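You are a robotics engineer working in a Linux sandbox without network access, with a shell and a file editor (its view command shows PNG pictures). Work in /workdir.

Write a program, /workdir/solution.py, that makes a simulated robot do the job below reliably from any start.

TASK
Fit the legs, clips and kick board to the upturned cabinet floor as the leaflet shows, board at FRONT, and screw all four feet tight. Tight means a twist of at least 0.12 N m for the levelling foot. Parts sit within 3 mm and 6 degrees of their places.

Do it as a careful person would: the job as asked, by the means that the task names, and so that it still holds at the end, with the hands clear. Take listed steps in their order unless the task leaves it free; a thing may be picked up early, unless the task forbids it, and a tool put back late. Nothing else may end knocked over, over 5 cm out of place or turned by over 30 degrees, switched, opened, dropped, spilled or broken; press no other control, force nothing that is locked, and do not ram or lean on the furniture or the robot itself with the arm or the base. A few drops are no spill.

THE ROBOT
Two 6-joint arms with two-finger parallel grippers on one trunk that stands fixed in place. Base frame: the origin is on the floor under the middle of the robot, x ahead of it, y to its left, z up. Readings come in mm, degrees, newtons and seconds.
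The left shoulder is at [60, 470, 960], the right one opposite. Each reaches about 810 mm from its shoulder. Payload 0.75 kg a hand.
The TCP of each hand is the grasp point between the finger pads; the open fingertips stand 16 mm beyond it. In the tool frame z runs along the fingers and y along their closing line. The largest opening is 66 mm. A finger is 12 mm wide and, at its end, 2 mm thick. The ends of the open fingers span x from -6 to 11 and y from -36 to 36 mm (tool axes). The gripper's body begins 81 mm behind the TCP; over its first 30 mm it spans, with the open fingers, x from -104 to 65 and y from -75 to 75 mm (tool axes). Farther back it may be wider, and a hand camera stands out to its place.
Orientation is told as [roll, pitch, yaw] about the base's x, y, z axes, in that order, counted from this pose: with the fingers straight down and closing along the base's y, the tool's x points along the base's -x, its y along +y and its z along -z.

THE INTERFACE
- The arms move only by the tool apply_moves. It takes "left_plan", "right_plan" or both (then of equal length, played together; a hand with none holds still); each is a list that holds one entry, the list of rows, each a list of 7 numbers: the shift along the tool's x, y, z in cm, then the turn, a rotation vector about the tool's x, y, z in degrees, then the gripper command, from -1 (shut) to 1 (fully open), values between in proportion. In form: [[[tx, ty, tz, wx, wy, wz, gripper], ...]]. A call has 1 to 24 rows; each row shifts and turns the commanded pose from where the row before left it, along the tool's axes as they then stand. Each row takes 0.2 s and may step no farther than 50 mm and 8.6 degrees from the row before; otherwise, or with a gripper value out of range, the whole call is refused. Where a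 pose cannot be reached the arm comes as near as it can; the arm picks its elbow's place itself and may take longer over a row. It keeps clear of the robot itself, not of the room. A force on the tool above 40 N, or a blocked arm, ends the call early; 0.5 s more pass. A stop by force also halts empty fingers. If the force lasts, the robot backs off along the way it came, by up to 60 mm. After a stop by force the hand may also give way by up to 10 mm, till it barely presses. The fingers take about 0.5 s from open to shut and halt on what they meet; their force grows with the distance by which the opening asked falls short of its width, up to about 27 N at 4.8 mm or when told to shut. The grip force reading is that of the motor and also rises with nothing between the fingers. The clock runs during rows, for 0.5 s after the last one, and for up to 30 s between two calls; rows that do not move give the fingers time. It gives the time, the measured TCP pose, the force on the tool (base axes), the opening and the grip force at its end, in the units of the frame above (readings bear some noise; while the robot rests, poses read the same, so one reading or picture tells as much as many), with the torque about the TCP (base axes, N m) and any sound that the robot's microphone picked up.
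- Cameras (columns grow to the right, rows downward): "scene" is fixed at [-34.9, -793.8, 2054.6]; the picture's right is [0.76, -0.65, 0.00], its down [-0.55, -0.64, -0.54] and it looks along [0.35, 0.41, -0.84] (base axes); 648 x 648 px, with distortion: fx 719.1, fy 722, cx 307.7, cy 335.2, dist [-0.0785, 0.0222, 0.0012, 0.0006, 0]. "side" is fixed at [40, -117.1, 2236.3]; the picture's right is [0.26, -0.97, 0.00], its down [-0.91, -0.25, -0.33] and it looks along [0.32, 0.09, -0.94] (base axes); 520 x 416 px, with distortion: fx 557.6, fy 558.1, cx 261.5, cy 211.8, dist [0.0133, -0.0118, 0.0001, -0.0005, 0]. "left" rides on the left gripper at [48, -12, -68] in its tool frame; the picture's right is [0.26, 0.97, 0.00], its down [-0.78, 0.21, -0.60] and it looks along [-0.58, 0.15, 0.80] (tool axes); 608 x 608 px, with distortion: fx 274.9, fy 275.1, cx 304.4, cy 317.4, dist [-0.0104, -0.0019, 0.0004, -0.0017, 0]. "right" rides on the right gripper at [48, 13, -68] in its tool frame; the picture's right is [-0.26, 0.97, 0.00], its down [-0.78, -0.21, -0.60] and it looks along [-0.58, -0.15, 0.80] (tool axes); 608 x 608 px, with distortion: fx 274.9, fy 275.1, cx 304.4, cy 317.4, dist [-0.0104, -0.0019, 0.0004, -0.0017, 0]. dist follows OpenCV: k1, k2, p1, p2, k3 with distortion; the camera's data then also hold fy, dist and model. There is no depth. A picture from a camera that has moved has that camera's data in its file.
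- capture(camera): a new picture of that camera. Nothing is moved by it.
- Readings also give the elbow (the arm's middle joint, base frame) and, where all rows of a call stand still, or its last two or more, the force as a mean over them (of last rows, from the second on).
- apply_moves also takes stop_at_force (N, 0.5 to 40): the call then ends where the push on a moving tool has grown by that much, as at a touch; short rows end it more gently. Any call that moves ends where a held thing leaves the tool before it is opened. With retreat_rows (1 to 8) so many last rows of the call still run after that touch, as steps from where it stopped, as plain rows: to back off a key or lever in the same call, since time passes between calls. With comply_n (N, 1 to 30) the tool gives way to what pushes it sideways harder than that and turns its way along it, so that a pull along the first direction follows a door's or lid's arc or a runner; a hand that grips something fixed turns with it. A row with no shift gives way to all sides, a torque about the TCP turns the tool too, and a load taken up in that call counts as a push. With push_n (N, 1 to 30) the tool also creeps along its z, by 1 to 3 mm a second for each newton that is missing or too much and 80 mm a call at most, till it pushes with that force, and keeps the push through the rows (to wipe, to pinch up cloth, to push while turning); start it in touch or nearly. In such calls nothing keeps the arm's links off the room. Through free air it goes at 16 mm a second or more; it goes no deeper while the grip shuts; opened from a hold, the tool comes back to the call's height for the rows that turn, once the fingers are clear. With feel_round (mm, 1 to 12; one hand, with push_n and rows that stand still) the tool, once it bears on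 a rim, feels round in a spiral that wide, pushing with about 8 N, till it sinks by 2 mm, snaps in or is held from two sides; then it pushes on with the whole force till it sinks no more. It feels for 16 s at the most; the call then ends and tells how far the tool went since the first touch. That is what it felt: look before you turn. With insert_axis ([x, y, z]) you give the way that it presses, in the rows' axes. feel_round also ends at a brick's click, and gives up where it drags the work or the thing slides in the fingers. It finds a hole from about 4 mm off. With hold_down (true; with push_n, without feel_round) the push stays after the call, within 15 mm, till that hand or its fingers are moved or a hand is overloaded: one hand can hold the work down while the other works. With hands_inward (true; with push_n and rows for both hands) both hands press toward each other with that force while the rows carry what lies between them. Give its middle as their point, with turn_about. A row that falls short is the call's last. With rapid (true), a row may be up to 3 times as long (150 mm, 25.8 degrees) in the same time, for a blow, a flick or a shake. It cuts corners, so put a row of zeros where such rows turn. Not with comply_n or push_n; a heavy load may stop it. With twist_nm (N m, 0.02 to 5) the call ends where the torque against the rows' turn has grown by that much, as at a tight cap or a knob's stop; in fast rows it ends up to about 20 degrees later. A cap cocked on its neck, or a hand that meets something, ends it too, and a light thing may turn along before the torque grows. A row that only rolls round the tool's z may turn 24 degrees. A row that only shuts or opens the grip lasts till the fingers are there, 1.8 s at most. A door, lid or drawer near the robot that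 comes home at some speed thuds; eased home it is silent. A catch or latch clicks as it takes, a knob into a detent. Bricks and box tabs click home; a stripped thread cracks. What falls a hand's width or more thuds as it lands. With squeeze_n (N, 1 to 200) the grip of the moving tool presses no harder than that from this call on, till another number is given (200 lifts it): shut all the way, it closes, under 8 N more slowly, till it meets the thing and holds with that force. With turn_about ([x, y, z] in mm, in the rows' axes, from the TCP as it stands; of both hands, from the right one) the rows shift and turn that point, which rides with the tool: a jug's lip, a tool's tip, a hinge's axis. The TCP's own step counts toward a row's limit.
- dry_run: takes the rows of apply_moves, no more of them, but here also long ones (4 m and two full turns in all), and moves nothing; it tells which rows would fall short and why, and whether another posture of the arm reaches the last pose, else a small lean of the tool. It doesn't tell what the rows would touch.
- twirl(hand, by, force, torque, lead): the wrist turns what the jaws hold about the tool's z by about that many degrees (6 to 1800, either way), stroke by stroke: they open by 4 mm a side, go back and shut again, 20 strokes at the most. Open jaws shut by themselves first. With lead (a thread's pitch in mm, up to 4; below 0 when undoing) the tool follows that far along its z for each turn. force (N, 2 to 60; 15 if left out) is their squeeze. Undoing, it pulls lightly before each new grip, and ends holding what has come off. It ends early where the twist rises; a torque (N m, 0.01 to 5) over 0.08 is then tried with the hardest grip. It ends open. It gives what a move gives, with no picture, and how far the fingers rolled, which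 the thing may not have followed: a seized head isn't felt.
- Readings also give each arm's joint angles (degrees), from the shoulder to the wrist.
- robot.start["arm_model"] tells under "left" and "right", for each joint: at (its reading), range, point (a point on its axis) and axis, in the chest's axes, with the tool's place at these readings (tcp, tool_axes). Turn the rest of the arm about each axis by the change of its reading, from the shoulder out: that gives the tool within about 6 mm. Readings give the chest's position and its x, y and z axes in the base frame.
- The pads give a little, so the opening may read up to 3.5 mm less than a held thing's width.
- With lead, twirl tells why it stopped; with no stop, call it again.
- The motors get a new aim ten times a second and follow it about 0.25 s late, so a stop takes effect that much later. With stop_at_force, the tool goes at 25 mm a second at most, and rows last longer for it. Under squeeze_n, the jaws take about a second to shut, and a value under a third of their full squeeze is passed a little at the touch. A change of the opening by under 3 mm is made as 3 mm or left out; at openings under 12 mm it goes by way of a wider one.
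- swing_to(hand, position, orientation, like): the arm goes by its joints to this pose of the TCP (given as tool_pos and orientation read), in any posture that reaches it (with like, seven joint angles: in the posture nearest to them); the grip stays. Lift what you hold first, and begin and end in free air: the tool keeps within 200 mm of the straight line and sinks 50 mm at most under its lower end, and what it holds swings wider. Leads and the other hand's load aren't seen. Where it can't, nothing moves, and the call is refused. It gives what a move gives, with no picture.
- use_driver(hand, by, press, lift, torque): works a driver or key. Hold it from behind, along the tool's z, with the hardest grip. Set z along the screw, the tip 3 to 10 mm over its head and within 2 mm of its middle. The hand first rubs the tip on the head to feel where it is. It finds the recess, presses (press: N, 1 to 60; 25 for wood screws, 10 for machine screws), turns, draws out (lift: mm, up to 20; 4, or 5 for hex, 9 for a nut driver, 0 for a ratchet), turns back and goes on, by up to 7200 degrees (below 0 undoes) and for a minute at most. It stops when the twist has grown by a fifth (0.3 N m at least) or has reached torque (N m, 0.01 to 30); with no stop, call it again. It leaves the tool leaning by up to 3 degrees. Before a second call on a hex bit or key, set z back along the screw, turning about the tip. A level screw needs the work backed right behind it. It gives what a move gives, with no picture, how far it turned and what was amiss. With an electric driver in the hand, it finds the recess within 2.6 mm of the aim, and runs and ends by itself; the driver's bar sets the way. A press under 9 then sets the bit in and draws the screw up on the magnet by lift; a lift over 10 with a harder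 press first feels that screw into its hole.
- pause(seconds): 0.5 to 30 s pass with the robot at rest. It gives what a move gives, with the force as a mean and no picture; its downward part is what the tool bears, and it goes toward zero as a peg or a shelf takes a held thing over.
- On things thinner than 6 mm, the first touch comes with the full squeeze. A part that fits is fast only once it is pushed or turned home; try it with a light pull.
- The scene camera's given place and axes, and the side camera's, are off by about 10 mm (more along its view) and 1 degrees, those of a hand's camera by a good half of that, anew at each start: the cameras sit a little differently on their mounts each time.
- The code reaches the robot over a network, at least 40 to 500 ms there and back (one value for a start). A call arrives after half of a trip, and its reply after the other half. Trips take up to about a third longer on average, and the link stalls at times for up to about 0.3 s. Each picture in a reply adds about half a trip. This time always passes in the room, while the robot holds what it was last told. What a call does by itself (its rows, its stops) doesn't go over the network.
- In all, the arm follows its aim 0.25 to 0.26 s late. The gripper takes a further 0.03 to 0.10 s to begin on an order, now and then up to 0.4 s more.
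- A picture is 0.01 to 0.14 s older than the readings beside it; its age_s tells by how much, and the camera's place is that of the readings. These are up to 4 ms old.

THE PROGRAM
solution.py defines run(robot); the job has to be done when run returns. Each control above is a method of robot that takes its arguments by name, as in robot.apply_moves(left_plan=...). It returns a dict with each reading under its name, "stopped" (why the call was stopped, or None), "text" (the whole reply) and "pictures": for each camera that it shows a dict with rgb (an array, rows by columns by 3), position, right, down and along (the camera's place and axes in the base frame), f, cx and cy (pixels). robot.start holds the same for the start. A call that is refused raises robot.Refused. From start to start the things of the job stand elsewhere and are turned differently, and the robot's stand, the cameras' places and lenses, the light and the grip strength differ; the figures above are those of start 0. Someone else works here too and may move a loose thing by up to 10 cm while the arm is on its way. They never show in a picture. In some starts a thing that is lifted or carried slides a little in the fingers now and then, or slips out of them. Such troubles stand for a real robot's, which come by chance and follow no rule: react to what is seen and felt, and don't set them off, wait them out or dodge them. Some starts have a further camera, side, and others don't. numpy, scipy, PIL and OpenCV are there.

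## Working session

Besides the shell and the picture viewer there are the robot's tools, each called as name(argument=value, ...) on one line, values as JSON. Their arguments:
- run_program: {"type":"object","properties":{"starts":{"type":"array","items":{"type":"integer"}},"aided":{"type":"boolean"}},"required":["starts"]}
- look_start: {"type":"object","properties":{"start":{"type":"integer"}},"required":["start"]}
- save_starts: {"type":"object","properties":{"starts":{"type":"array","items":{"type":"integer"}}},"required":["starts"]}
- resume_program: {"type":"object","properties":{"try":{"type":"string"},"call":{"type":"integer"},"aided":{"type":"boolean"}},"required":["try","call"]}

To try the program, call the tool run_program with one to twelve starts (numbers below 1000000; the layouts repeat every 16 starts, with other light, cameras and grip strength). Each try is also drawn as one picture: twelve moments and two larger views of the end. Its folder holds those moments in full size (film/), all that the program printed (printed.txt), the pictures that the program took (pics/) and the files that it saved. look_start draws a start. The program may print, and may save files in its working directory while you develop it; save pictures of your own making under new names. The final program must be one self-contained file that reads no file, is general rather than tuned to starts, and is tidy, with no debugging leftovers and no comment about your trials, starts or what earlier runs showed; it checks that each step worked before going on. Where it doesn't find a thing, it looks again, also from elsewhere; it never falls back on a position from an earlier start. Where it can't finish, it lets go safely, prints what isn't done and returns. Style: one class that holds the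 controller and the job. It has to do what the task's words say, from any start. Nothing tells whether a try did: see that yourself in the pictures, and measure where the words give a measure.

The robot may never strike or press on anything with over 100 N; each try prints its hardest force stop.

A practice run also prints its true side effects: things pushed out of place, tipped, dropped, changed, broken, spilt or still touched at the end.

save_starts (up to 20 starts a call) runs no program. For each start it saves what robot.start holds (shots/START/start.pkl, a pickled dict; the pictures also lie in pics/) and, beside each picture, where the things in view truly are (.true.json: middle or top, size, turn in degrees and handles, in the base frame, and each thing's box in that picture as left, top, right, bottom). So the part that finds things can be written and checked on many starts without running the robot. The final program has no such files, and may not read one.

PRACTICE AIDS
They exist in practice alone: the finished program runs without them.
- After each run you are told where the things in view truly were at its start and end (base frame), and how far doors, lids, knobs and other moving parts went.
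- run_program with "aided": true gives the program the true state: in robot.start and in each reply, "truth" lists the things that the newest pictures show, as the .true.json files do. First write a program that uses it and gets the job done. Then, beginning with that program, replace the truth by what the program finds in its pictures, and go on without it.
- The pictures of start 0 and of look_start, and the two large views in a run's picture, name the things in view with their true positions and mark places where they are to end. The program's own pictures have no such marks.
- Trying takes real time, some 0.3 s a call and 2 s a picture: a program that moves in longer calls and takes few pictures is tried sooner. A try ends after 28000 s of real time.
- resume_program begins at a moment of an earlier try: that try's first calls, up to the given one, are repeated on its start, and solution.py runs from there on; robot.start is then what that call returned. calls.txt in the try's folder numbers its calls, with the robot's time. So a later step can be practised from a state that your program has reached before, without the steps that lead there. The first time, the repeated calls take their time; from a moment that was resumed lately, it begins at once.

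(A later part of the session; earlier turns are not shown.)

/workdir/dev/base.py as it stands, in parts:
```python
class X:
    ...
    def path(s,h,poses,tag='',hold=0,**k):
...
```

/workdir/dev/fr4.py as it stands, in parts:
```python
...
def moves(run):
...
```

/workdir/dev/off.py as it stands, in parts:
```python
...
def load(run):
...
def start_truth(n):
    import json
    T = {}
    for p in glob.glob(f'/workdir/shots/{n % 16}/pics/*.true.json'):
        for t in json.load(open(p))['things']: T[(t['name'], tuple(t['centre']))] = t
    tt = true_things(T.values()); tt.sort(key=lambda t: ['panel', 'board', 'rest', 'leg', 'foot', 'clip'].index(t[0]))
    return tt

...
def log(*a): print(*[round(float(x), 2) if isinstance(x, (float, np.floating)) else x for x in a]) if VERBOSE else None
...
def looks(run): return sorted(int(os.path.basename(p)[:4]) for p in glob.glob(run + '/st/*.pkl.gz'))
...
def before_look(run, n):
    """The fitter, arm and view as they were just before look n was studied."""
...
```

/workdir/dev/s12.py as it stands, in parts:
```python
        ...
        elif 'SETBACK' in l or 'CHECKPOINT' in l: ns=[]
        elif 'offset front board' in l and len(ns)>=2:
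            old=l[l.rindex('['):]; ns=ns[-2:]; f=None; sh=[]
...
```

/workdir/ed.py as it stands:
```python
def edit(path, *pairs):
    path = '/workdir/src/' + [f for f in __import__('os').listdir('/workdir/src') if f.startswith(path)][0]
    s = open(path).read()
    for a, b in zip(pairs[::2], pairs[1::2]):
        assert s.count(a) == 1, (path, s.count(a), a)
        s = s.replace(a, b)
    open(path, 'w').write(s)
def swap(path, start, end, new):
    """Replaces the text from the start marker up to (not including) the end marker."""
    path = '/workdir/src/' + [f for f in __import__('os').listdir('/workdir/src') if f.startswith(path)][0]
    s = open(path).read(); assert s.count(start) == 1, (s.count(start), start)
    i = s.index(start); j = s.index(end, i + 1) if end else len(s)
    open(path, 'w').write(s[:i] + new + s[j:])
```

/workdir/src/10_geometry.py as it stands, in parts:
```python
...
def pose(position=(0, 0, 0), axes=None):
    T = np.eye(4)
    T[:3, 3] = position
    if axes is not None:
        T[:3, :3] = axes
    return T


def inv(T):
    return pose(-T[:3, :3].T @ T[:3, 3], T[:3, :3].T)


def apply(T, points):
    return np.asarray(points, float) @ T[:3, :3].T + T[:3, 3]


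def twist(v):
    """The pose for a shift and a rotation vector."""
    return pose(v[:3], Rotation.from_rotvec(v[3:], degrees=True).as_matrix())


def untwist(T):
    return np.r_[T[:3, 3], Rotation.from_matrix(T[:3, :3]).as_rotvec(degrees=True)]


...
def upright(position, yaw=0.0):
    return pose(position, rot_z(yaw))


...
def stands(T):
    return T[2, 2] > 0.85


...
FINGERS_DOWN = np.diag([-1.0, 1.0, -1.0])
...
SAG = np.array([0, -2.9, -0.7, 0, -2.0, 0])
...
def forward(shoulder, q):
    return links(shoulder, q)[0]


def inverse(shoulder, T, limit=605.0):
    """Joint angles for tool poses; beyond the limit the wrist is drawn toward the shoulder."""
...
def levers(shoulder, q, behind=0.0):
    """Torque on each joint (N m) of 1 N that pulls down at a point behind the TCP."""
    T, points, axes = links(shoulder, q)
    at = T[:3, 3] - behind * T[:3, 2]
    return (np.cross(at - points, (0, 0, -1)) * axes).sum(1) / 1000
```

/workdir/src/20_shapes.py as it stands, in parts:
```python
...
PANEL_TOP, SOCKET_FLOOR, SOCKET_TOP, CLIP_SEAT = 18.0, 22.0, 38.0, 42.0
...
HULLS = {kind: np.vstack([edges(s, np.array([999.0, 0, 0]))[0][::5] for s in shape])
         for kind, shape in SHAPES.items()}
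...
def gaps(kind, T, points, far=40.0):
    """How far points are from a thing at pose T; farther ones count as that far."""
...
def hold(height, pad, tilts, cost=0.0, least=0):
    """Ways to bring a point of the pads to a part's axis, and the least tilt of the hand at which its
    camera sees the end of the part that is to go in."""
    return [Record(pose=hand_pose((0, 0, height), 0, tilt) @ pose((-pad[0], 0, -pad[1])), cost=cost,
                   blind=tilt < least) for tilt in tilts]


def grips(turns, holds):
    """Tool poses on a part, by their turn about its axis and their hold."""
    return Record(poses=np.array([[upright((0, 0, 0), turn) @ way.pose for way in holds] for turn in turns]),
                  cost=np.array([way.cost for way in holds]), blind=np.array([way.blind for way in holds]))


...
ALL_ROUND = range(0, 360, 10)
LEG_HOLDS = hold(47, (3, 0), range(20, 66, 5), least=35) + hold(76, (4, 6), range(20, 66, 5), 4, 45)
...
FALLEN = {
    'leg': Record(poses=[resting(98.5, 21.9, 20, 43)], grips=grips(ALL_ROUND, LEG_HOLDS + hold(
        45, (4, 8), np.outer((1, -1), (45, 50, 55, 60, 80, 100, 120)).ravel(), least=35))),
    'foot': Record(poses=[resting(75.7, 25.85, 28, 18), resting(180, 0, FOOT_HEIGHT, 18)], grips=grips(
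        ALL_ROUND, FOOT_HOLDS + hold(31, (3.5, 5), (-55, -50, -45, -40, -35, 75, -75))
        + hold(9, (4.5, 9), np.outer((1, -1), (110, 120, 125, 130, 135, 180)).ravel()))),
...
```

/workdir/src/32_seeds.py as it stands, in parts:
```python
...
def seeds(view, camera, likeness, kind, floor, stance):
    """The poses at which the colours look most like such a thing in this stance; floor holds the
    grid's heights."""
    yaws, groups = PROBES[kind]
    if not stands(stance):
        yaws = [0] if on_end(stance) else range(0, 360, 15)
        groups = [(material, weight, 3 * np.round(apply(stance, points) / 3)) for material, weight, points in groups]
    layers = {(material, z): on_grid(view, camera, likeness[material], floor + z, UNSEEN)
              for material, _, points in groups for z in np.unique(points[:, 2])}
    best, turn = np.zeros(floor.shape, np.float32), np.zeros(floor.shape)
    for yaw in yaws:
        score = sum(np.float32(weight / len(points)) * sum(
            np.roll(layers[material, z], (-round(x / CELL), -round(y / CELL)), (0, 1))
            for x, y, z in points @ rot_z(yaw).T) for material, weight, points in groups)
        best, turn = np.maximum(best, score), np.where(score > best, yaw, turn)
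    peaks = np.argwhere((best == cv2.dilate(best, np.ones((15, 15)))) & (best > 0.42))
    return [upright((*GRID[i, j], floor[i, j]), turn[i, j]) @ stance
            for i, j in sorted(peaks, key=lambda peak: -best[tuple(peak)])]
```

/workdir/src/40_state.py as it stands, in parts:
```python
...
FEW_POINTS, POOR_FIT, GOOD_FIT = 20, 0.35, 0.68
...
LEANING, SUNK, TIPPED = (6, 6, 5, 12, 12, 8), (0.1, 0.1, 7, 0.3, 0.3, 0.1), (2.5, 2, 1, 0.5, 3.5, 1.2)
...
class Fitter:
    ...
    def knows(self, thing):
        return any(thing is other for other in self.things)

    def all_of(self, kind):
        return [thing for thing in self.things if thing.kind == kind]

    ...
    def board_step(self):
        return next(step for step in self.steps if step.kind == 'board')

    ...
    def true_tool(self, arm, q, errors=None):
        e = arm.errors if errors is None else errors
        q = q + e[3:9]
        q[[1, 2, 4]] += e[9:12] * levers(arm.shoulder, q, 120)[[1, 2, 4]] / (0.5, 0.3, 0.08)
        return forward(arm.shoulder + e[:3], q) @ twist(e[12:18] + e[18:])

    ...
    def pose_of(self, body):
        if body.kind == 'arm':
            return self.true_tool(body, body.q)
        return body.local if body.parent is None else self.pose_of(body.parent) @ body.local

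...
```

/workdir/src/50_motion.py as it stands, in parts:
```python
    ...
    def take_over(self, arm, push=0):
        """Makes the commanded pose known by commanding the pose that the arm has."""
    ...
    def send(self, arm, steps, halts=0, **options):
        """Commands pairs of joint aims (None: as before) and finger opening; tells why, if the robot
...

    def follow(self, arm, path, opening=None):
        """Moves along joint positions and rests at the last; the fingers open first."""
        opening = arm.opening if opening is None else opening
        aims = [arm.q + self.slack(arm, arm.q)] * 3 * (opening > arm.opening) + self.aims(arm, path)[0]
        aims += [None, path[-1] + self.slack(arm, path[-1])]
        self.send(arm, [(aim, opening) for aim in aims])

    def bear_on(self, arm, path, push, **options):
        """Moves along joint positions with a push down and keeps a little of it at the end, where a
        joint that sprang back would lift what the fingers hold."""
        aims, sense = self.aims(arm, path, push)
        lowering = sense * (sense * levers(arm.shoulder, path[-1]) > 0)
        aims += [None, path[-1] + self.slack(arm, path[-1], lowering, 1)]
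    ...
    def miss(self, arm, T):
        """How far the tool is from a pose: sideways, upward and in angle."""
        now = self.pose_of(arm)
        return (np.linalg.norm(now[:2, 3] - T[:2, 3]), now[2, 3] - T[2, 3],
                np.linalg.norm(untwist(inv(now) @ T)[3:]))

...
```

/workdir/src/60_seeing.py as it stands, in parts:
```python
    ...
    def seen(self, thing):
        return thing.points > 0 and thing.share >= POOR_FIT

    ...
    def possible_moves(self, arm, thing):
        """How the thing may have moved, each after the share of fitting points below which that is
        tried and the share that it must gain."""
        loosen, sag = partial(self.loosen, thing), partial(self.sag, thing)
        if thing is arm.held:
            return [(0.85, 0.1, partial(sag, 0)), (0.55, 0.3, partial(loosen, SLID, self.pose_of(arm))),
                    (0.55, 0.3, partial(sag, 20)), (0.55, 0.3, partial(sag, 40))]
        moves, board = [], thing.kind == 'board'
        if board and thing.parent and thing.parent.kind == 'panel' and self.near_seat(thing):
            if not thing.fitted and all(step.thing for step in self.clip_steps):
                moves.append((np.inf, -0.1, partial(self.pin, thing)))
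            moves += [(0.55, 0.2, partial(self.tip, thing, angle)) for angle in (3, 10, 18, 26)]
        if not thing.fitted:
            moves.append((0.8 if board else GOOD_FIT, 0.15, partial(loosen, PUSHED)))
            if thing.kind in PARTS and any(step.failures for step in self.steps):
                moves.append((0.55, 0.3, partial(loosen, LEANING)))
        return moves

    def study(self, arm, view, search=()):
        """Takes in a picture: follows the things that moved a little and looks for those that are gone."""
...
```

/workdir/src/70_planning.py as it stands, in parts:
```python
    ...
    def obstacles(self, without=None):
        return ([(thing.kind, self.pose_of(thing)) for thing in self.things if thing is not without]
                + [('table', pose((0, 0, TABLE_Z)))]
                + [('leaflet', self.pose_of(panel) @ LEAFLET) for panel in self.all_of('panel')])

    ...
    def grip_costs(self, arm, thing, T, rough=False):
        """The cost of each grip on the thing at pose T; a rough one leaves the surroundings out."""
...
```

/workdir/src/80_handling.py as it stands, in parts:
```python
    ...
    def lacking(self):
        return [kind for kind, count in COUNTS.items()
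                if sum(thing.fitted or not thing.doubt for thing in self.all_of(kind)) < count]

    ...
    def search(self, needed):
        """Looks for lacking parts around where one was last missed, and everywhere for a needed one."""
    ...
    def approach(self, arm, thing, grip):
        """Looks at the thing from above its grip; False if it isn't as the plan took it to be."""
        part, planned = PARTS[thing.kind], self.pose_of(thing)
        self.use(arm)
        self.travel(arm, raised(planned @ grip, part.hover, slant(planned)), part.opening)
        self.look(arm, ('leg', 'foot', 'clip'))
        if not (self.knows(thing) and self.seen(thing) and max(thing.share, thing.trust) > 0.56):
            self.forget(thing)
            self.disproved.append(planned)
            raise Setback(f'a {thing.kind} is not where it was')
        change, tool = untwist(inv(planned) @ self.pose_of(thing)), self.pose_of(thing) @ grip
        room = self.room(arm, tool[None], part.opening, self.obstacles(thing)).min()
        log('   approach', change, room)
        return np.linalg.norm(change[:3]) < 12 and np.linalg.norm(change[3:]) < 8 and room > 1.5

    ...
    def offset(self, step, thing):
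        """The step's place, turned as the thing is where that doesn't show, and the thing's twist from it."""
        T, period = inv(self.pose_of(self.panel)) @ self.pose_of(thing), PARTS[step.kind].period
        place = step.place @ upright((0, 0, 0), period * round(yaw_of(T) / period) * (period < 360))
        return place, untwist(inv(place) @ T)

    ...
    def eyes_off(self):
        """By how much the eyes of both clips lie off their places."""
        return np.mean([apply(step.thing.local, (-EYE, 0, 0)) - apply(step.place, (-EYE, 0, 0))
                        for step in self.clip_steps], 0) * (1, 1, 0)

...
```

```bash
cd /workdir; cat par.sh; cat > dev/s13.py <<'EOF'
"""after each swing_to: how far it ended from its aim, and the lasting offset of the following calls"""
exec(open('/workdir/dev/off.py').read())
def rp(r, side):
    return pose(r[side + '_tool_pos'], Rotation.from_euler('xyz', r[side + '_orientation'], degrees=True).as_matrix() @ FINGERS_DOWN)
for run in sys.argv[1:]:
    try: L = pickle.load(open(run + '/log.pkl', 'rb'))
    except Exception: continue
    s = L[0]['reply']
    if s['time'] > 1: continue
    for side in ('left', 'right'):
        sh = np.add(s['chest position'], s['arm_model'][side]['point'][1]); C = None; rec = []
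        for n, e in enumerate(L):
            r = e.get('reply')
            if not r: continue
            if e['name'] == 'swing_to' and e['args']['hand'] == side:
                C = pose(e['args']['position'], Rotation.from_euler('xyz', e['args']['orientation'], degrees=True).as_matrix() @ FINGERS_DOWN)
                M = rp(r, side); d = untwist(inv(C) @ M)
                rec.append(dict(n=n, d=np.linalg.norm(d[:3]), a=np.linalg.norm(d[3:]), D=M @ inv(C), e=[], f=[], t=r['time'] - L[n - 1].get('reply', r)['time'], q=r[side + '_joint angles'], why=(L[n - 1].get('reply', {}).get('stopped') or '')[28:45]))
            elif e['name'] == 'apply_moves' and side + '_plan' in e['args'] and C is not None:
                for row in e['args'][side + '_plan'][0]: C = C @ twist(np.multiply(row[:6], (10, 10, 10, 1, 1, 1)))
                if r.get('stopped') or any('out of reach' in k for k in r): C = None; continue
                q = inverse(sh, rp(r, side)); P = forward(sh, q + SAG * levers(sh, q, 120))
                if len(rec[-1]['e']) < 25:
                    rec[-1]['e'].append(np.linalg.norm(untwist(inv(C) @ P)[3:])); rec[-1]['f'].append(np.linalg.norm(untwist(inv(rec[-1]['D'] @ C) @ P)[3:]))
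        for k in rec:
            if len(k['e']) >= 5: print(run[5:], side[0], k['n'], 'dist %.1f ang %.1f t %.1f' % (k['d'], k['a'], k['t']), 'kept %.2f reset %.2f' % (np.median(k['e']), np.median(k['f'])), 'elbow', k['q'][3], k['why'])
EOF
./par.sh dev/s13.py runs/02[3-9]_start* runs/03[0-6]_start* > /tmp/sw.txt 2>&1; wc -l /tmp/sw.txt; python3 - <<'EOF'
import numpy as np
R=[l.split() for l in open('/tmp/sw.txt') if ' dist ' in l]
d=np.array([[float(r[4]),float(r[6]),float(r[10]),float(r[12])] for r in R])
for a,b in ((0,5),(5,10),(10,14),(14,17),(17,20),(20,22),(22,25),(25,30),(30,60)):
    m=(d[:,0]>=a)&(d[:,0]<b); print(a,b,m.sum(),'reset better',(d[m,3]<d[m,2]-0.3).sum())
for r,x in zip(R,d):
    if x[3]<x[2]-0.3 or x[0]>24: print(' '.join(r))
EOF
```

```text
#!/bin/bash
export OMP_NUM_THREADS=1 OPENBLAS_NUM_THREADS=1
s=$1; shift; a=(); b=(); i=0; for x in "$@"; do if (( i++ % 2 )); then b+=($x); else a+=($x); fi; done
python3 $s "${a[@]}" > /tmp/a.txt 2>&1 & python3 $s "${b[@]}" > /tmp/b.txt 2>&1; wait; cat /tmp/a.txt /tmp/b.txt
475 /tmp/sw.txt
0 5 4 reset better 0
5 10 260 reset better 1
10 14 171 reset better 1
14 17 5 reset better 0
17 20 2 reset better 0
20 22 0 reset better 0
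22 25 5 reset better 1
25 30 22 reset better 0
30 60 6 reset better 0
023_start54 l 231 dist 30.5 ang 3.1 t 1.0 kept 0.79 reset 2.48 elbow 36.1 : the force on th
023_start56 l 256 dist 25.2 ang 2.6 t 1.0 kept 0.75 reset 2.11 elbow 35.1 ): the force on t
023_start60 l 250 dist 24.4 ang 2.8 t 0.9 kept 0.79 reset 2.36 elbow 38.6 : the force on th
024_start78 l 355 dist 29.0 ang 2.7 t 1.2 kept 0.42 reset 2.48 elbow 35.3 : the force on th
025_start66 r 674 dist 10.2 ang 0.8 t 1.1 kept 0.66 reset 0.31 elbow 52.4 ): the torque gre
025_start73 l 284 dist 31.3 ang 3.2 t 1.0 kept 0.65 reset 2.92 elbow 38.9 : the force on th
025_start80 r 303 dist 25.7 ang 2.8 t 1.1 kept 0.47 reset 2.40 elbow 49.2 ): the held thing
027_start109 r 550 dist 6.9 ang 0.6 t 0.9 kept 0.54 reset 0.20 elbow 60.5 ): the torque gre
033_start1009 r 445 dist 29.2 ang 2.5 t 0.8 kept 0.32 reset 2.44 elbow 55.0
033_start1009 r 479 dist 28.8 ang 2.5 t 1.1 kept 0.25 reset 2.41 elbow 54.5
033_start1009 r 525 dist 27.3 ang 2.4 t 1.0 kept 0.32 reset 2.19 elbow 54.8
033_start1009 r 550 dist 28.9 ang 2.6 t 0.9 kept 0.48 reset 2.29 elbow 54.3
033_start1009 r 572 dist 28.7 ang 2.5 t 1.3 kept 0.75 reset 2.32 elbow 55.0
033_start1009 r 597 dist 26.3 ang 2.3 t 1.3 kept 0.43 reset 1.94 elbow 53.8
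033_start1009 r 615 dist 28.6 ang 2.6 t 1.2 kept 0.31 reset 2.53 elbow 54.4
033_start1009 r 628 dist 27.2 ang 2.3 t 1.1 kept 0.49 reset 2.04 elbow 54.4
033_start1009 r 649 dist 27.7 ang 2.5 t 1.3 kept 0.30 reset 2.47 elbow 55.1
033_start1009 r 661 dist 24.3 ang 2.1 t 1.1 kept 0.36 reset 1.99 elbow 53.7
033_start1009 r 673 dist 27.6 ang 2.5 t 1.1 kept 0.24 reset 2.35 elbow 54.5
033_start1009 r 703 dist 25.2 ang 2.4 t 1.2 kept 0.39 reset 2.10 elbow 54.1
033_start1015 r 278 dist 27.8 ang 2.9 t 1.0 kept 0.45 reset 2.71 elbow 47.2 ): the force on t
036_start1006 l 133 dist 25.2 ang 2.3 t 1.0 kept 0.35 reset 2.07 elbow 61.9 : the held thing
036_start1023 l 291 dist 22.6 ang 2.6 t 1.2 kept 2.36 reset 0.51 elbow 29.7 : the force on th
023_start57 l 247 dist 32.3 ang 3.2 t 0.8 kept 0.76 reset 2.71 elbow 41.6 : the force on th
023_start63 l 253 dist 33.9 ang 3.3 t 1.0 kept 0.35 reset 3.10 elbow 31.4 ): the force on t
024_start73 l 226 dist 25.9 ang 2.9 t 1.0 kept 0.42 reset 2.63 elbow 35.0 ): the force on t
025_start76 l 220 dist 25.5 ang 2.4 t 0.8 kept 0.28 reset 2.34 elbow 30.9 ): the force on t
025_start76 l 285 dist 25.5 ang 2.8 t 0.9 kept 0.63 reset 2.43 elbow 38.3 : the force on th
027_start108 l 243 dist 26.0 ang 2.7 t 1.0 kept 0.74 reset 2.27 elbow 34.3 : the force on th
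033_start1001 l 265 dist 36.1 ang 3.6 t 0.9 kept 0.49 reset 3.26 elbow 39.9 : the force on th
033_start1006 l 517 dist 28.6 ang 2.5 t 1.0 kept 0.45 reset 2.34 elbow 34.7 : the force on th
036_start1020 l 169 dist 32.4 ang 2.9 t 0.9 kept 0.35 reset 2.75 elbow 39.1 : the force on th
036_start1020 l 242 dist 25.6 ang 2.7 t 0.8 kept 0.73 reset 2.21 elbow 41.4 : the force on th
```

```bash
cd /workdir; grep -E 'SETBACK|plan |!!|search|seed leg.* 0\.[789]' runs/036_start1006/debug.txt | cut -c1-150 | uniq | head -30; tail -30 runs/036_start1006/debug.txt | grep look | tail -2 | cut -c1-200; ls runs/036_start1006/st | tail -3
```

```text
[24]     seed leg [ 500. -346.] 0.85 130
[24]     seed leg [ 443. -268.] 0.99 105
[24]     seed leg [ 539. -265.] 0.98 96
[24] search ['leg', 'foot']
[26] search ['foot']
[28] search ['foot']
[30] search ['foot']
[33] search ['foot']
[35] search ['foot']
[38] search ['foot']
[41] search ['foot']
[44] search ['foot']
[46] search ['foot']
[49] search ['foot']
[52] search ['foot']
[54] search ['foot']
[57] search ['foot']
[59] search ['foot']
[61] search ['foot']
[63] search ['foot']
[66] search ['foot']
[68] search ['foot']
[70] search ['foot']
[72] search ['foot']
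[75] search ['foot']
[77] search ['foot']
[79] search ['foot']
[81] search ['foot']
[84] search ['foot']
[86] search ['foot']
[251]   look 251 right 1.4s pa0:0.99/97 bo1:0.90/164 re2:0.73/97 le7:0.88/69 le12:0.83/78
fit_0239_0.jpg
fit_0241_0.jpg
fit_0251_0.jpg
```

View /workdir/runs/036_start1006/film.png

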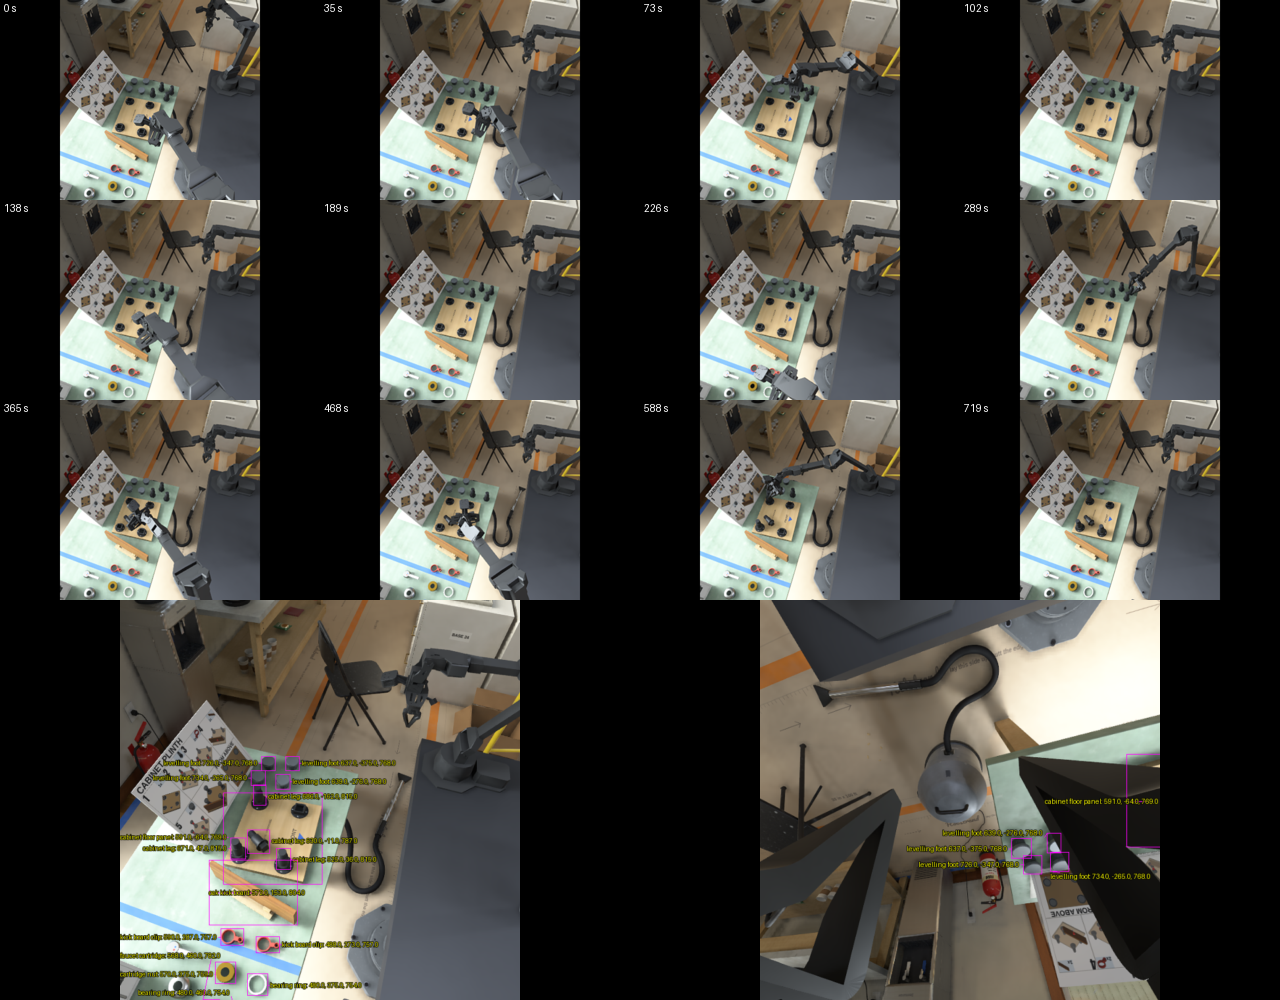

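```bash
cd /workdir; grep -E 'SETBACK|plan |!!|search .*leg|seed leg.* 0\.[789]' runs/036_start1006/debug.txt | awk -F'[][]' '$2>90' | cut -c1-170 | uniq | head -30; cat > /tmp/p.py <<'EOF'
exec(open('/workdir/dev/off.py').read())
run='runs/036_start1006'
f,arm,view=before_look(run,251); f.study(arm,view,view.search)
P=f.pose_of(f.panel)
for t in f.all_of('leg'): print(t.fitted,t.doubt,round(t.trust,2),f.pose_of(t)[:3,3],f.pose_of(t)[:3,2], (inv(P)@f.pose_of(t))[:3,3])
t=[t for t in f.all_of('leg') if not stands(f.pose_of(t))][0]; T=f.pose_of(t)
for a in f.arms:
    for rough in (True,False):
        c=f.grip_costs(a,t,T,rough); print(a.side,rough,np.isfinite(c).sum(),c.min(), np.round(c.min(0),1))
EOF
python3 /tmp/p.py
```

```text
[95] plan rear left leg [ 426.12 -335.26  750.  ] right 18.15 tilt 35.0 z 48.72 [-105.   80.   18.    0.    0.    0.]
[117] plan rear left leg [481.16   9.04 768.08] left 11.72 tilt 55.0 z 82.72 None
[132] !! stopped: stopped in row 7 (left hand): the held thing left the tool; the commanded pose is now the measured one
[133] SETBACK a leg slipped out of the fingers
[135] search ['leg']
[137]     seed leg [601.17   2.26] 0.96 106
[137] plan rear left leg [ 503.74 -343.09  749.99] right 18.24 tilt 40.0 z 48.93 [-65.  40.  18.  -0.  -0.  60.]
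[163] plan rear left leg [520.75 -31.21 768.05] left 11.97 tilt 50.0 z 82.92 None
[189] plan rear right leg [ 444.25 -268.94  750.  ] right 3.57 tilt 40.0 z 48.93 None
[222] plan front left leg [ 549.54 -270.37  750.  ] right 1.47 tilt 40.0 z 48.93 None
[251] SETBACK no leg can be brought to its place
[253] SETBACK no leg can be brought to its place
[255] SETBACK no leg can be brought to its place
[257] SETBACK no leg can be brought to its place
[259] SETBACK no leg can be brought to its place
[261] SETBACK no leg can be brought to its place
[263] SETBACK no leg can be brought to its place
[265] SETBACK no leg can be brought to its place
[267] SETBACK no leg can be brought to its place
True 0 0.93 [669.38  46.31 771.88] [-0. -0.  1.] [ 88.4  105.22  21.98]
True 0 0.84 [ 685.76 -163.27  772.02] [0. 0. 1.] [  88.   -105.     21.98]
False 0 0.84 [523.84  35.09 771.38] [-0.01 -0.01  1.  ] [-57.57 105.66  21.4 ]
False 0 0.82 [592.04   9.47 792.8 ] [ 0.85 -0.51 -0.14] [ 8.36 74.66 42.83]
left True 0 inf [inf inf inf inf inf inf inf inf inf inf inf inf inf inf inf inf inf inf inf inf inf inf inf inf inf inf inf inf inf inf inf inf inf inf]
left False 0 inf [inf inf inf inf inf inf inf inf inf inf inf inf inf inf inf inf inf inf inf inf inf inf inf inf inf inf inf inf inf inf inf inf inf inf]
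right True 0 inf [inf inf inf inf inf inf inf inf inf inf inf inf inf inf inf inf inf inf inf inf inf inf inf inf inf inf inf inf inf inf inf inf inf inf]
right False 0 inf [inf inf inf inf inf inf inf inf inf inf inf inf inf inf inf inf inf inf inf inf inf inf inf inf inf inf inf inf inf inf inf inf inf inf]
```

```bash
cd /workdir; ./par.sh dev/s12.py runs/036_start* | sed -E 's/ old .*//' | awk '{print $1,$2,"true",$4,$5,"est",$8,$9,$13,$14,$15}' | column -t; cat > dev/s14.py <<'EOF'
"""board seeds: colour peaks at the look in which the board was first taken, and the belief's error at the grasp"""
exec(open('/workdir/dev/off.py').read())
import re
for run in sys.argv[1:]:
    try: lines=open(run+'/debug.txt').read().split('\n')
    except FileNotFoundError: continue
    if any('resumed' in l for l in lines): continue
    s=[l.split('seed board')[1] for l in lines if 'seed board' in l and int(l[1:l.index(']')])<30]
    p=[l for l in lines if 'plan front board' in l][:1]
    print(run[5:], ' | '.join(re.sub(r'\s+',' ',x) for x in s)[:170], '=>', re.search(r'board (\[.*?\])',p[0])[1] if p else '')
EOF
python3 dev/s14.py runs/02[3-9]_start* runs/03[0-6]_start* | awk '{n=gsub(/\|/,"|"); if(n>0) print; else c++} END{print c " with one seed"}' | cut -c1-220
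```

```text
023_start58  [494. 260.] 1.0 47 |  [497. 257.] 1.0 59 => [500.42 253.35 757.89]
023_start59  [551. 176.] 0.57 128 |  [566. 206.] 0.9 225 => 
023_start60  [518. 191.] 0.33 51 |  [515. 203.] 0.87 266 => [521.71 202.28 758.09]
023_start65  [527. 305.] 1.0 38 |  [524. 290.] 0.79 67 => [519.85 291.23 757.95]
024_start74  [500. 257.] 1.0 44 |  [494. 254.] 1.0 64 => [499.36 255.15 757.92]
024_start81  [533. 299.] 1.0 46 |  [527. 293.] 0.88 86 => [527.14 290.52 758.02]
025_start80  [497. 197.] 0.39 85 |  [422. 227.] 0.31 62 |  [518. 197.] 0.88 58 => [504.43 199.5  758.01]
036_start1024  [497. 197.] 0.31 68 |  [467. 206.] 0.28 79 |  [419. 227.] 0.82 60 => [451.95 207.96 757.98]
64 with one seedbash: column: command not found
```

```bash
cd /workdir; cat /tmp/a.txt /tmp/b.txt | sed -E 's/ old .*//' | awk '{print $1,$2,"true",$4,$5,"est",$8,$9,$13,$14,$15}'; cat > dev/s15.py <<'EOF'
"""trust of the board after each approach look"""
exec(open('/workdir/dev/off.py').read())
for run in sys.argv[1:]:
    try: lines=open(run+'/debug.txt').read().split('\n')
    except FileNotFoundError: continue
    if any('resumed' in l for l in lines): continue
    on=False; out=[]
    for l in lines:
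        if 'plan front board' in l: on=True
        elif on and '  look' in l:
            on=False; n=int(l.split()[2]); later=[k for k in looks(run) if k>n]
            if not later: continue
            d=pickle.load(gzip.open(f'{run}/st/{later[0]:04d}.pkl.gz'))[0]
            out+=['%.2f(%.2f)'%(t.trust,t.share) for t in d['things'] if t.kind=='board']
    print(run[5:],*out)
EOF
./par.sh dev/s15.py runs/02[3-9]_start* runs/03[0-6]_start* > /tmp/t.txt; grep -oE '[01]\.[0-9]+\(' /tmp/t.txt | tr -d '(' | sort -n | head -14 | tr '\n' ' '; grep -oE '[01]\.[0-9]+\(' /tmp/t.txt | wc -l; grep -E ' 0\.([0-6]|7[0-4])[0-9]*\(' /tmp/t.txt
```

```text
036_start1002 237 true 2.7 -1.9 est 2.1 -2.3 -0.3 0.90/162 0.91/128
036_start1002 258 true -0.3 -1.7 est -0.3 -1.1 0.0 0.95/166 0.87/119
036_start1002 703 true -0.3 -1.9 est -0.1 -1.7 0.1 0.96/161 0.92/132
036_start1002 726 true -0.2 0.2 est 0.4 0.0 -0.0 0.96/157 0.83/125
036_start1005 255 true -1.0 -2.0 est 0.1 -2.5 -0.1 0.99/157 0.96/131
036_start1005 278 true -0.0 -1.0 est 0.7 -1.3 -0.1 0.94/153 0.95/130
036_start1005 710 true -0.0 -0.4 est 0.5 -2.0 0.0 0.95/146 0.93/160
036_start1005 733 true 0.9 2.9 est 1.5 1.7 -0.2 0.96/168 0.93/126
036_start1005 756 true 0.9 1.9 est 1.2 1.0 -0.2 0.90/168 0.86/125
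036_start1011 280 true -1.1 -1.2 est -0.2 -0.9 0.1 0.97/155 0.91/160
036_start1011 864 true -1.1 -1.4 est 0.2 -1.4 0.2 0.95/164 0.94/163
036_start1020 264 true -1.5 -1.5 est -0.2 -0.5 0.0 0.96/137 0.89/166
036_start1020 709 true -0.6 -0.5 est 0.5 -1.2 -0.2 0.95/170 0.85/172
036_start1022 314 true 0.6 -0.4 est 2.3 -1.3 -0.0 0.92/251 0.92/108
036_start1022 340 true -1.4 -1.2 est -0.4 -2.2 -0.1 0.96/169 0.85/226
036_start1022 366 true -2.4 -0.2 est -1.0 -1.3 0.0 0.94/183 0.82/231
036_start1022 885 true -0.3 0.5 est 0.6 -0.2 -0.4 0.99/152 0.96/101
036_start1024 304 true 4.1 -46.5 est -1.0 -4.8 -0.4 0.60/122 0.35/160
036_start1024 329 true 1.2 -50.8 est -0.6 -48.2 -0.3 0.65/116 0.61/179
036_start1024 364 true 2.1 10.2 est 0.3 11.0 -0.5 0.72/163 0.75/165
036_start1024 400 true 2.4 0.2 est 1.0 0.6 0.0 0.70/162 0.74/163
036_start1024 877 true 2.4 0.2 est 0.8 0.0 0.1 0.72/157 0.66/170
036_start1004 257 true -1.7 0.5 est -0.1 -0.9 -0.0 0.98/164 0.93/169
036_start1004 710 true -0.7 0.1 est -0.1 -1.5 0.1 0.83/143 0.93/166
036_start1019 292 true -2.3 -2.3 est -0.8 -1.4 -0.2 0.90/166 0.79/132
036_start1019 740 true -1.2 -1.7 est -0.6 -1.7 -0.3 0.97/156 0.85/125
036_start1019 761 true -1.1 0.2 est -0.0 0.1 -0.4 0.96/159 0.97/120
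036_start1021 283 true -3.1 0.8 est -1.1 -1.4 0.0 0.86/140 0.95/172
036_start1021 708 true -1.1 0.8 est 0.1 -1.7 -0.4 0.96/165 0.92/163
036_start1021 732 true 0.8 3.8 est 1.5 2.2 -0.2 0.94/161 0.89/158
036_start1021 753 true -0.1 1.8 est 0.4 0.4 -0.1 0.95/165 0.94/161
036_start1026 248 true -1.1 -1.3 est -0.2 -2.7 -0.3 0.84/141 0.92/265
036_start1026 270 true -0.3 0.9 est 1.8 -0.5 -0.4 0.95/167 0.97/236
036_start1026 700 true 0.7 0.7 est 1.3 -0.6 -0.4 0.96/158 0.82/250
0.56 0.56 0.60 0.67 0.67 0.76 0.76 0.77 0.77 0.77 0.78 0.78 0.80 0.81 142
033_start1006 0.91(1.00) 0.92(0.98) 0.80(0.90) 0.78(0.82) 0.84(0.91) 0.91(0.98) 0.67(0.69)
036_start1024 0.56(0.71) 0.56(0.59) 0.60(0.79) 0.67(0.75) 0.76(0.71)
```

```bash
cd /workdir; cat > dev/s16.py <<'EOF'
"""board seatings: arm, belief at the release, and the offset found by the inspection"""
exec(open('/workdir/dev/off.py').read())
for run in sys.argv[1:]:
    try: lines=open(run+'/debug.txt').read().split('\n')
    except FileNotFoundError: continue
    if any('resumed' in l for l in lines): continue
    k=0; side=None; n0=None; tilt=None
    for l in lines:
        if 'plan front board' in l and l.endswith('None'): side='left' if ' left ' in l else 'right'; n0=None; tilt=l.split('tilt')[1].split()[0]
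        elif side and ' inspect ' in l and n0 is None: n0=-1
        elif side and n0==-1 and '  look' in l: n0=int(l.split()[2])
        elif side and n0 and 'offset front board' in l:
            d=pickle.load(gzip.open(f'{run}/st/{n0:04d}.pkl.gz'))[0]; f=Fitter.__new__(Fitter); f.__dict__.update(d)
            e=f.offset(f.board_step,f.board_step.thing)[1]; est=np.array(l[l.rindex('[')+1:l.rindex(']')].split(),float)
            print(run[5:],k,side,tilt,'%.1f %.1f %.1f %.1f'%(e[0],e[1],est[0],est[1]), '%.1f'%f.eyes_off()[1]); k+=1; side=None
EOF
./par.sh dev/s16.py runs/02[3-9]_start* runs/03[0-6]_start* > /tmp/t.txt; python3 - <<'EOF'
import numpy as np
R=[l.split() for l in open('/tmp/t.txt') if len(l.split())==9]
for first in (True,False):
  for side in ('left','right'):
    d=np.array([[float(x) for x in r[3:9]] for r in R if (r[1]=='0')==first and r[2]==side and abs(float(r[7]))<5])
    if len(d): print(first,side,len(d),'tilt, belief x y, found x y, eyes y: mean',d.mean(0).round(2),'sd',d.std(0).round(2),'corr',np.corrcoef(d[:,2],d[:,4])[0,1].round(2))
for run in ('023','024','025','026','027','033','036'):
    d=np.array([[float(x) for x in r[3:9]] for r in R if r[1]=='0' and r[0].startswith(run) and abs(float(r[7]))<5])
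    if len(d): print(run,len(d),d.mean(0).round(2),d.std(0).round(2))
EOF
```

```text
True left 50 tilt, belief x y, found x y, eyes y: mean [10.1  -0.15  0.17 -0.61 -0.9  -0.07] sd [4.06 0.88 0.9  0.94 1.24 0.47] corr 0.54
True right 14 tilt, belief x y, found x y, eyes y: mean [21.79  0.44 -0.32  0.67 -1.25 -0.04] sd [5.21 0.9  0.84 1.05 1.02 0.46] corr 0.26
False left 20 tilt, belief x y, found x y, eyes y: mean [13.75  0.38 -0.08  0.25 -0.38 -0.92] sd [3.83 0.7  1.06 0.75 1.09 0.82] corr 0.61
False right 23 tilt, belief x y, found x y, eyes y: mean [13.91  0.7  -0.36  0.48 -0.44 -0.8 ] sd [3.6  1.19 1.5  1.07 1.76 1.23] corr 0.75
023 11 [14.55 -0.05  0.12 -0.23 -0.42 -0.16] [6.2  0.7  1.02 0.92 1.23 0.34]
024 10 [13.5  -0.12  0.17 -0.58 -1.1  -0.21] [7.09 0.86 0.6  1.27 0.97 0.23]
025 10 [11.    0.09 -0.02 -0.09 -0.64  0.06] [4.9  1.08 1.39 0.96 0.84 0.49]
027 12 [ 1.25e+01 -1.00e-02  2.60e-01 -3.80e-01 -8.20e-01 -4.00e-02] [6.29 0.98 0.96 1.01 1.21 0.19]
033 10 [13.   -0.4  -0.16 -0.97 -1.08 -0.02] [5.1  0.47 0.62 0.86 1.21 0.5 ]
036 10 [12.    0.23 -0.05  0.09 -1.84 -0.25] [8.12 1.05 0.51 1.12 1.2  0.2 ]
```

```bash
cd /workdir; cat > /tmp/p.py <<'EOF'
exec(open('/workdir/dev/off.py').read())
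def holds(extra): return grips(ALL_ROUND, LEG_HOLDS + hold(45, (4, 8), np.outer((1, -1), (45, 50, 55, 60, 80, 100, 120)).ravel(), least=35)+extra)
variants={'now':[], '+135':hold(80,(4,9),(135,-135)), '+130,140':hold(80,(4,9),(130,140,-130,-140)), '+110..150':hold(80,(4,9),np.outer((1,-1),(70,90,110,130,140,150)).ravel())}
for run,n in (('runs/036_start1006',251),('runs/036_start1005',100)):
    n=min(k for k in looks(run) if k>=n)
    f,arm,view=before_look(run,n); P=f.pose_of(f.panel)
    t=([t for t in f.all_of('leg') if not stands(f.pose_of(t))]+[t for t in f.all_of('leg') if not t.fitted and t.parent is None])[0]; T0=f.pose_of(t); t.parent=None
    rng=np.random.default_rng(0); Ts=[T0] if not stands(T0) else []
    while len(Ts)<60:
        T=P@upright((rng.uniform(-100,100),rng.uniform(-110,110),PANEL_TOP),rng.uniform(0,360))@FALLEN['leg'].poses[0]
        t.local=T
        if all(gaps(k,o,apply(T,HULLS['leg'])).min()>-1 for k,o in f.obstacles(t)): Ts.append(T)
    for name,extra in variants.items():
        FALLEN['leg'].grips=holds(extra); ok=[]; rough=[]
        for T in Ts:
            t.local=T; ok.append(min(f.grip_costs(a,t,T).min() for a in f.arms)); rough.append(min(f.grip_costs(a,t,T,True).min() for a in f.arms))
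        print(run[-4:],name,'first',ok[0],'graspable',np.isfinite(ok).mean().round(2),'reachable',np.isfinite(rough).mean().round(2),flush=True)
EOF
python3 /tmp/p.py
```

```text
1006 now first inf graspable 0.53 reachable 0.65
1006 +135 first inf graspable 0.53 reachable 0.65
1006 +130,140 first inf graspable 0.53 reachable 0.68
1006 +110..150 first inf graspable 0.55 reachable 0.68
1005 now first 2.511790966598211 graspable 0.77 reachable 1.0
1005 +135 first 2.511790966598211 graspable 0.77 reachable 1.0
1005 +130,140 first 2.511790966598211 graspable 0.77 reachable 1.0
1005 +110..150 first 2.511790966598211 graspable 0.78 reachable 1.0
```

```bash
cd /workdir; ls -d runs/0{18,19,2[0-9],3[0-6]}_start* 2>/dev/null | wc -l; for d in runs/0{15,16,17,18,19,2[0-9],3[0-6]}_start*; do [ -f $d/printed.txt ] && grep -H "slipped" $d/printed.txt | cut -c1-110 | while read l; do echo "$l | $(grep -E 'All parts|Not done' $d/printed.txt | cut -c1-40)"; done; done 2>/dev/null; cat runs/0{2[3-9],3[0-6]}_start*/printed.txt | grep Setback | sed -E 's/Setback with the (front|rear) (left |right )?//' | sed -E 's/(front|rear) (left |right )?//' | sort | uniq -c | sort -rn | head -30
```

```text
133
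runs/036_start1006/printed.txt:Setback with the rear left leg: a leg slipped out of the fingers. | Not done: front right leg, front right c
     42 board: the board does not sit right.
     16 board: no board can be brought to its place.
      9 leg: no leg can be brought to its place.
      9 foot: a foot is not where it was.
      9 clip: the clip does not sit right.
      9 clip: no clip can be brought to its place.
      3 clip: a clip is not where it was.
      2 leg: the panel is not where it was.
      2 foot: the panel is not where it was.
      1 leg: a leg slipped out of the fingers.
      1 leg: a leg does not go in.
      1 leg: a leg does not come down.
      1 foot: the board has tipped.
      1 foot: a foot is not between the fingers.
      1 clip: the hand is held up.
      1 board: a board is not where it was.
```

```bash
cd /workdir; cat > dev/s17.py <<'EOF'
"""at the end of each free move: height of the tool over its goal"""
exec(open('/workdir/dev/off.py').read())
def rp(r, side):
    return pose(r[side + '_tool_pos'], Rotation.from_euler('xyz', r[side + '_orientation'], degrees=True).as_matrix() @ FINGERS_DOWN)
for run in sys.argv[1:]:
    try: L = pickle.load(open(run + '/log.pkl', 'rb'))
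    except Exception: continue
    s = L[0]['reply']
    if s['time'] > 1: continue
    for side in ('left', 'right'):
        sh = np.add(s['chest position'], s['arm_model'][side]['point'][1]); C = None
        for n, e in enumerate(L):
            r = e.get('reply')
            if not r: continue
            if e['name'] == 'swing_to' and e['args']['hand'] == side:
                C = pose(e['args']['position'], Rotation.from_euler('xyz', e['args']['orientation'], degrees=True).as_matrix() @ FINGERS_DOWN)
            elif e['name'] == 'apply_moves' and side + '_plan' in e['args'] and C is not None:
                rows = e['args'][side + '_plan'][0]
                for row in rows: C = C @ twist(np.multiply(row[:6], (10, 10, 10, 1, 1, 1)))
                if r.get('stopped') or any('out of reach' in k for k in r): C = None; continue
                if 3 < len(rows) < 24 and np.abs(rows[-2][:6]).max() < 1e-6 and np.abs(rows[-1][:6]).max() > 1e-6 and 'twist_nm' not in e['args']:
                    a = inverse(sh, C); q = a
                    for _ in range(3): q = a - SAG * levers(sh, q, 120)
                    print(run[5:], side[0], n, '%.1f' % (r[side + '_tool_pos'][2] - forward(sh, q)[2, 3]), r[side + '_width'], r[side + '_joint angles'][3])
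EOF
./par.sh dev/s17.py runs/027_start* runs/03[36]_start* > /tmp/t.txt; python3 - <<'EOF'
import numpy as np
R=[l.split() for l in open('/tmp/t.txt') if len(l.split())==6]
d=np.array([float(r[3]) for r in R]); print(len(d),np.percentile(d,[0.1,1,5,50,95,99,99.9]))
for th in (-8,-10,-12,-14,-16): print(th,(d<th).sum())
print([' '.join(r) for r in R if float(r[3])<-12][:45])
EOF
```

```text
11265 [-24.1736 -11.636   -6.      -1.5      1.7      3.2      5.5   ]
-8 241
-10 141
-12 104
-14 89
-16 75
['033_start1004 r 153 -39.0 30.0 57.0', '033_start1014 l 269 -12.1 15.7 42.4', '036_start1024 r 381 -13.1 15.6 55.8', '027_start108 l 246 -12.8 15.6 42.4', '033_start1015 r 273 -12.8 15.6 49.8', '036_start1023 l 294 -26.2 15.6 45.0', '036_start1023 l 296 -14.6 15.6 45.8', '036_start1023 l 297 -16.2 15.6 47.3', '036_start1023 l 298 -17.8 15.6 47.0', '036_start1023 l 299 -19.1 15.6 47.6', '036_start1023 l 300 -20.6 15.6 48.0', '036_start1023 l 301 -20.6 15.6 47.0', '036_start1023 l 305 -25.5 43.7 46.9', '036_start1023 l 319 -24.1 65.5 69.8', '036_start1023 l 321 -12.5 65.5 63.8', '036_start1023 l 329 -20.3 65.5 65.3', '036_start1023 l 341 -17.3 65.5 91.3', '036_start1023 l 343 -18.3 65.5 61.7', '036_start1023 l 345 -22.5 65.5 84.0', '036_start1023 l 361 -15.6 65.5 86.1', '036_start1023 l 365 -17.3 65.5 78.7', '036_start1023 l 367 -18.9 65.5 46.9', '036_start1023 l 379 -13.2 65.5 82.1', '036_start1023 l 381 -12.9 65.5 53.0', '036_start1023 l 385 -22.0 65.5 68.5', '036_start1023 l 387 -13.3 65.5 62.9', '036_start1023 l 397 -17.7 65.5 64.3', '036_start1023 l 406 -17.7 65.5 91.3', '036_start1023 l 408 -16.6 65.5 61.1', '036_start1023 l 410 -20.8 65.5 83.4', '036_start1023 l 422 -15.9 65.5 86.6', '036_start1023 l 428 -13.4 65.5 106.1', '036_start1023 l 430 -16.0 65.5 78.9', '036_start1023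 l 432 -12.1 65.5 45.9', '036_start1023 l 466 -25.8 65.5 69.0', '036_start1023 l 468 -14.7 65.5 63.2', '036_start1023 l 476 -22.5 65.5 64.8', '036_start1023 l 488 -18.8 65.5 91.3', '036_start1023 l 490 -21.8 65.5 61.9', '036_start1023 l 492 -21.7 65.5 83.7', '036_start1023 l 508 -17.9 65.5 86.6', '036_start1023 l 510 -15.9 65.5 105.3', '036_start1023 l 512 -15.1 65.5 77.9', '036_start1023 l 514 -19.0 65.5 46.9', '036_start1023 l 526 -12.8 65.5 82.6']
```

```bash
cd /workdir; cat > /tmp/e.py <<'EOF'
from ed import *
edit('50', '''    def follow(self, arm, path, opening=None):
        """Moves along joint positions and rests at the last; the fingers open first."""
''', '''    def follow(self, arm, path, opening=None, repeats=2):
        """Moves along joint positions and rests at the last; the fingers open first. If the hand
        ends far too low, the robot's commanded pose may not be the one that is known here."""
''', '''        self.send(arm, [(aim, opening) for aim in aims])

    def bear_on''', '''        self.send(arm, [(aim, opening) for aim in aims])
        if repeats and self.miss(arm, self.true_tool(arm, path[-1]))[1] < -12:
            log('!! too low', self.miss(arm, self.true_tool(arm, path[-1]))[1])
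            self.take_over(arm)
            self.follow(arm, path[-1:], opening, repeats - 1)

    def bear_on''')
edit('32', """    peaks = np.argwhere((best == cv2.dilate(best, np.ones((15, 15)))) & (best > 0.42))
""", """    apart = 101 if kind == 'board' else 15
    peaks = np.argwhere((best == cv2.dilate(best, np.ones((apart, apart)))) & (best > 0.42))
""")
edit('80', """        if not (self.knows(thing) and self.seen(thing) and max(thing.share, thing.trust) > 0.56):
""", """        sure = thing.trust > GOOD_FIT if thing.kind == 'board' else max(thing.share, thing.trust) > 0.56
        if not (self.knows(thing) and self.seen(thing) and sure):
""")
edit('60', """                moves.append((0.55, 0.3, partial(loosen, LEANING)))
""", """                moves.append((0.55, 0.3, partial(loosen, LEANING)))
            if board and thing.parent:
                moves.append((0.8, 0.1, partial(self.turn, thing, 180)))
""")
EOF
PYTHONPATH=/workdir python3 /tmp/e.py; cat > dev/s18.py <<'EOF'
"""the survey's looks replayed with the present source: the board against the truth"""
exec(open('/workdir/dev/off.py').read())
for run in sys.argv[1:]:
    try: lines=open(run+'/debug.txt').read().split('\n')
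    except FileNotFoundError: continue
    if any('resumed' in l for l in lines): continue
    f=None; first=None
    for n in looks(run)[:8]:
        g,arm,view=before_look(run,n)
        if f is None: f=g
        a=f.arms[arm.side=='right']; a.mount=arm.mount
        f.study(a,view,f.lacking() or ['clip'])
        if first is None and f.all_of('board'): first=n
    tt=start_truth(int(run.split('start')[1])); B=[T for k,T,_ in tt if k=='board'][0]; P=[T for k,T,_ in tt if k=='panel'][0]
    out=[(untwist(inv(inv(P)@B)@inv(f.pose_of(f.panel))@f.pose_of(b))[[0,1,5]].round(0),round(b.trust,2),b.doubt) for b in f.all_of('board')] if f.all_of('panel') else 'no panel'
    print(run[5:],first,out,'rests',len(f.all_of('rest')),flush=True)
EOF
time ./par.sh dev/s18.py runs/036_start* runs/025_start80 runs/023_start{58,59,60,65} runs/024_start{74,81}
```

```text
036_start1002 9 [(array([ 1.,  1., -0.]), np.float64(0.97), 0)] rests 1
036_start1005 9 [(array([ 1.,  3., -0.]), np.float64(0.93), 0)] rests 1
036_start1011 7 [(array([-0., -0.,  0.]), np.float64(0.93), 0)] rests 1
036_start1020 7 [(array([-0., -1.,  1.]), np.float64(0.91), 0)] rests 1
036_start1022 7 [(array([ 0.,  2., -0.]), np.float64(0.95), 0)] rests 1
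036_start1024 13 [(array([ 0.,  0., -1.]), np.float64(0.9), 0)] rests 1
025_start80 9 [(array([ 0.,  0., -1.]), np.float64(0.93), 0)] rests 1
023_start59 13 [(array([ 1.,  2., -0.]), np.float64(0.92), 0)] rests 1
023_start65 9 [(array([-0.,  1., -1.]), np.float64(0.88), 0)] rests 1
024_start81 9 [(array([-0.,  1., -1.]), np.float64(0.93), 0)] rests 1
036_start1004 7 [(array([-0., -1.,  1.]), np.float64(0.9), 0)] rests 1
036_start1006 7 [(array([-0.,  2., -0.]), np.float64(0.92), 0)] rests 1
036_start1019 7 [(array([ 2.,  2., -0.]), np.float64(0.9), 0)] rests 1
036_start1021 7 [(array([ 1.,  3., -0.]), np.float64(0.87), 0)] rests 1
036_start1023 7 [(array([-0.,  0.,  0.]), np.float64(0.9), 0)] rests 1
036_start1026 7 [(array([-0.,  2., -1.]), np.float64(0.9), 0)] rests 1
023_start58 9 [(array([ 0.,  1., -0.]), np.float64(0.97), 0)] rests 1
023_start60 13 [(array([-1., -1.,  0.]), np.float64(0.93), 0)] rests 1
024_start74 9 [(array([ 1.,  1., -0.]), np.float64(0.96), 0)] rests 1
real	3m13.847s
user	5m59.124s
sys	0m7.959s
```

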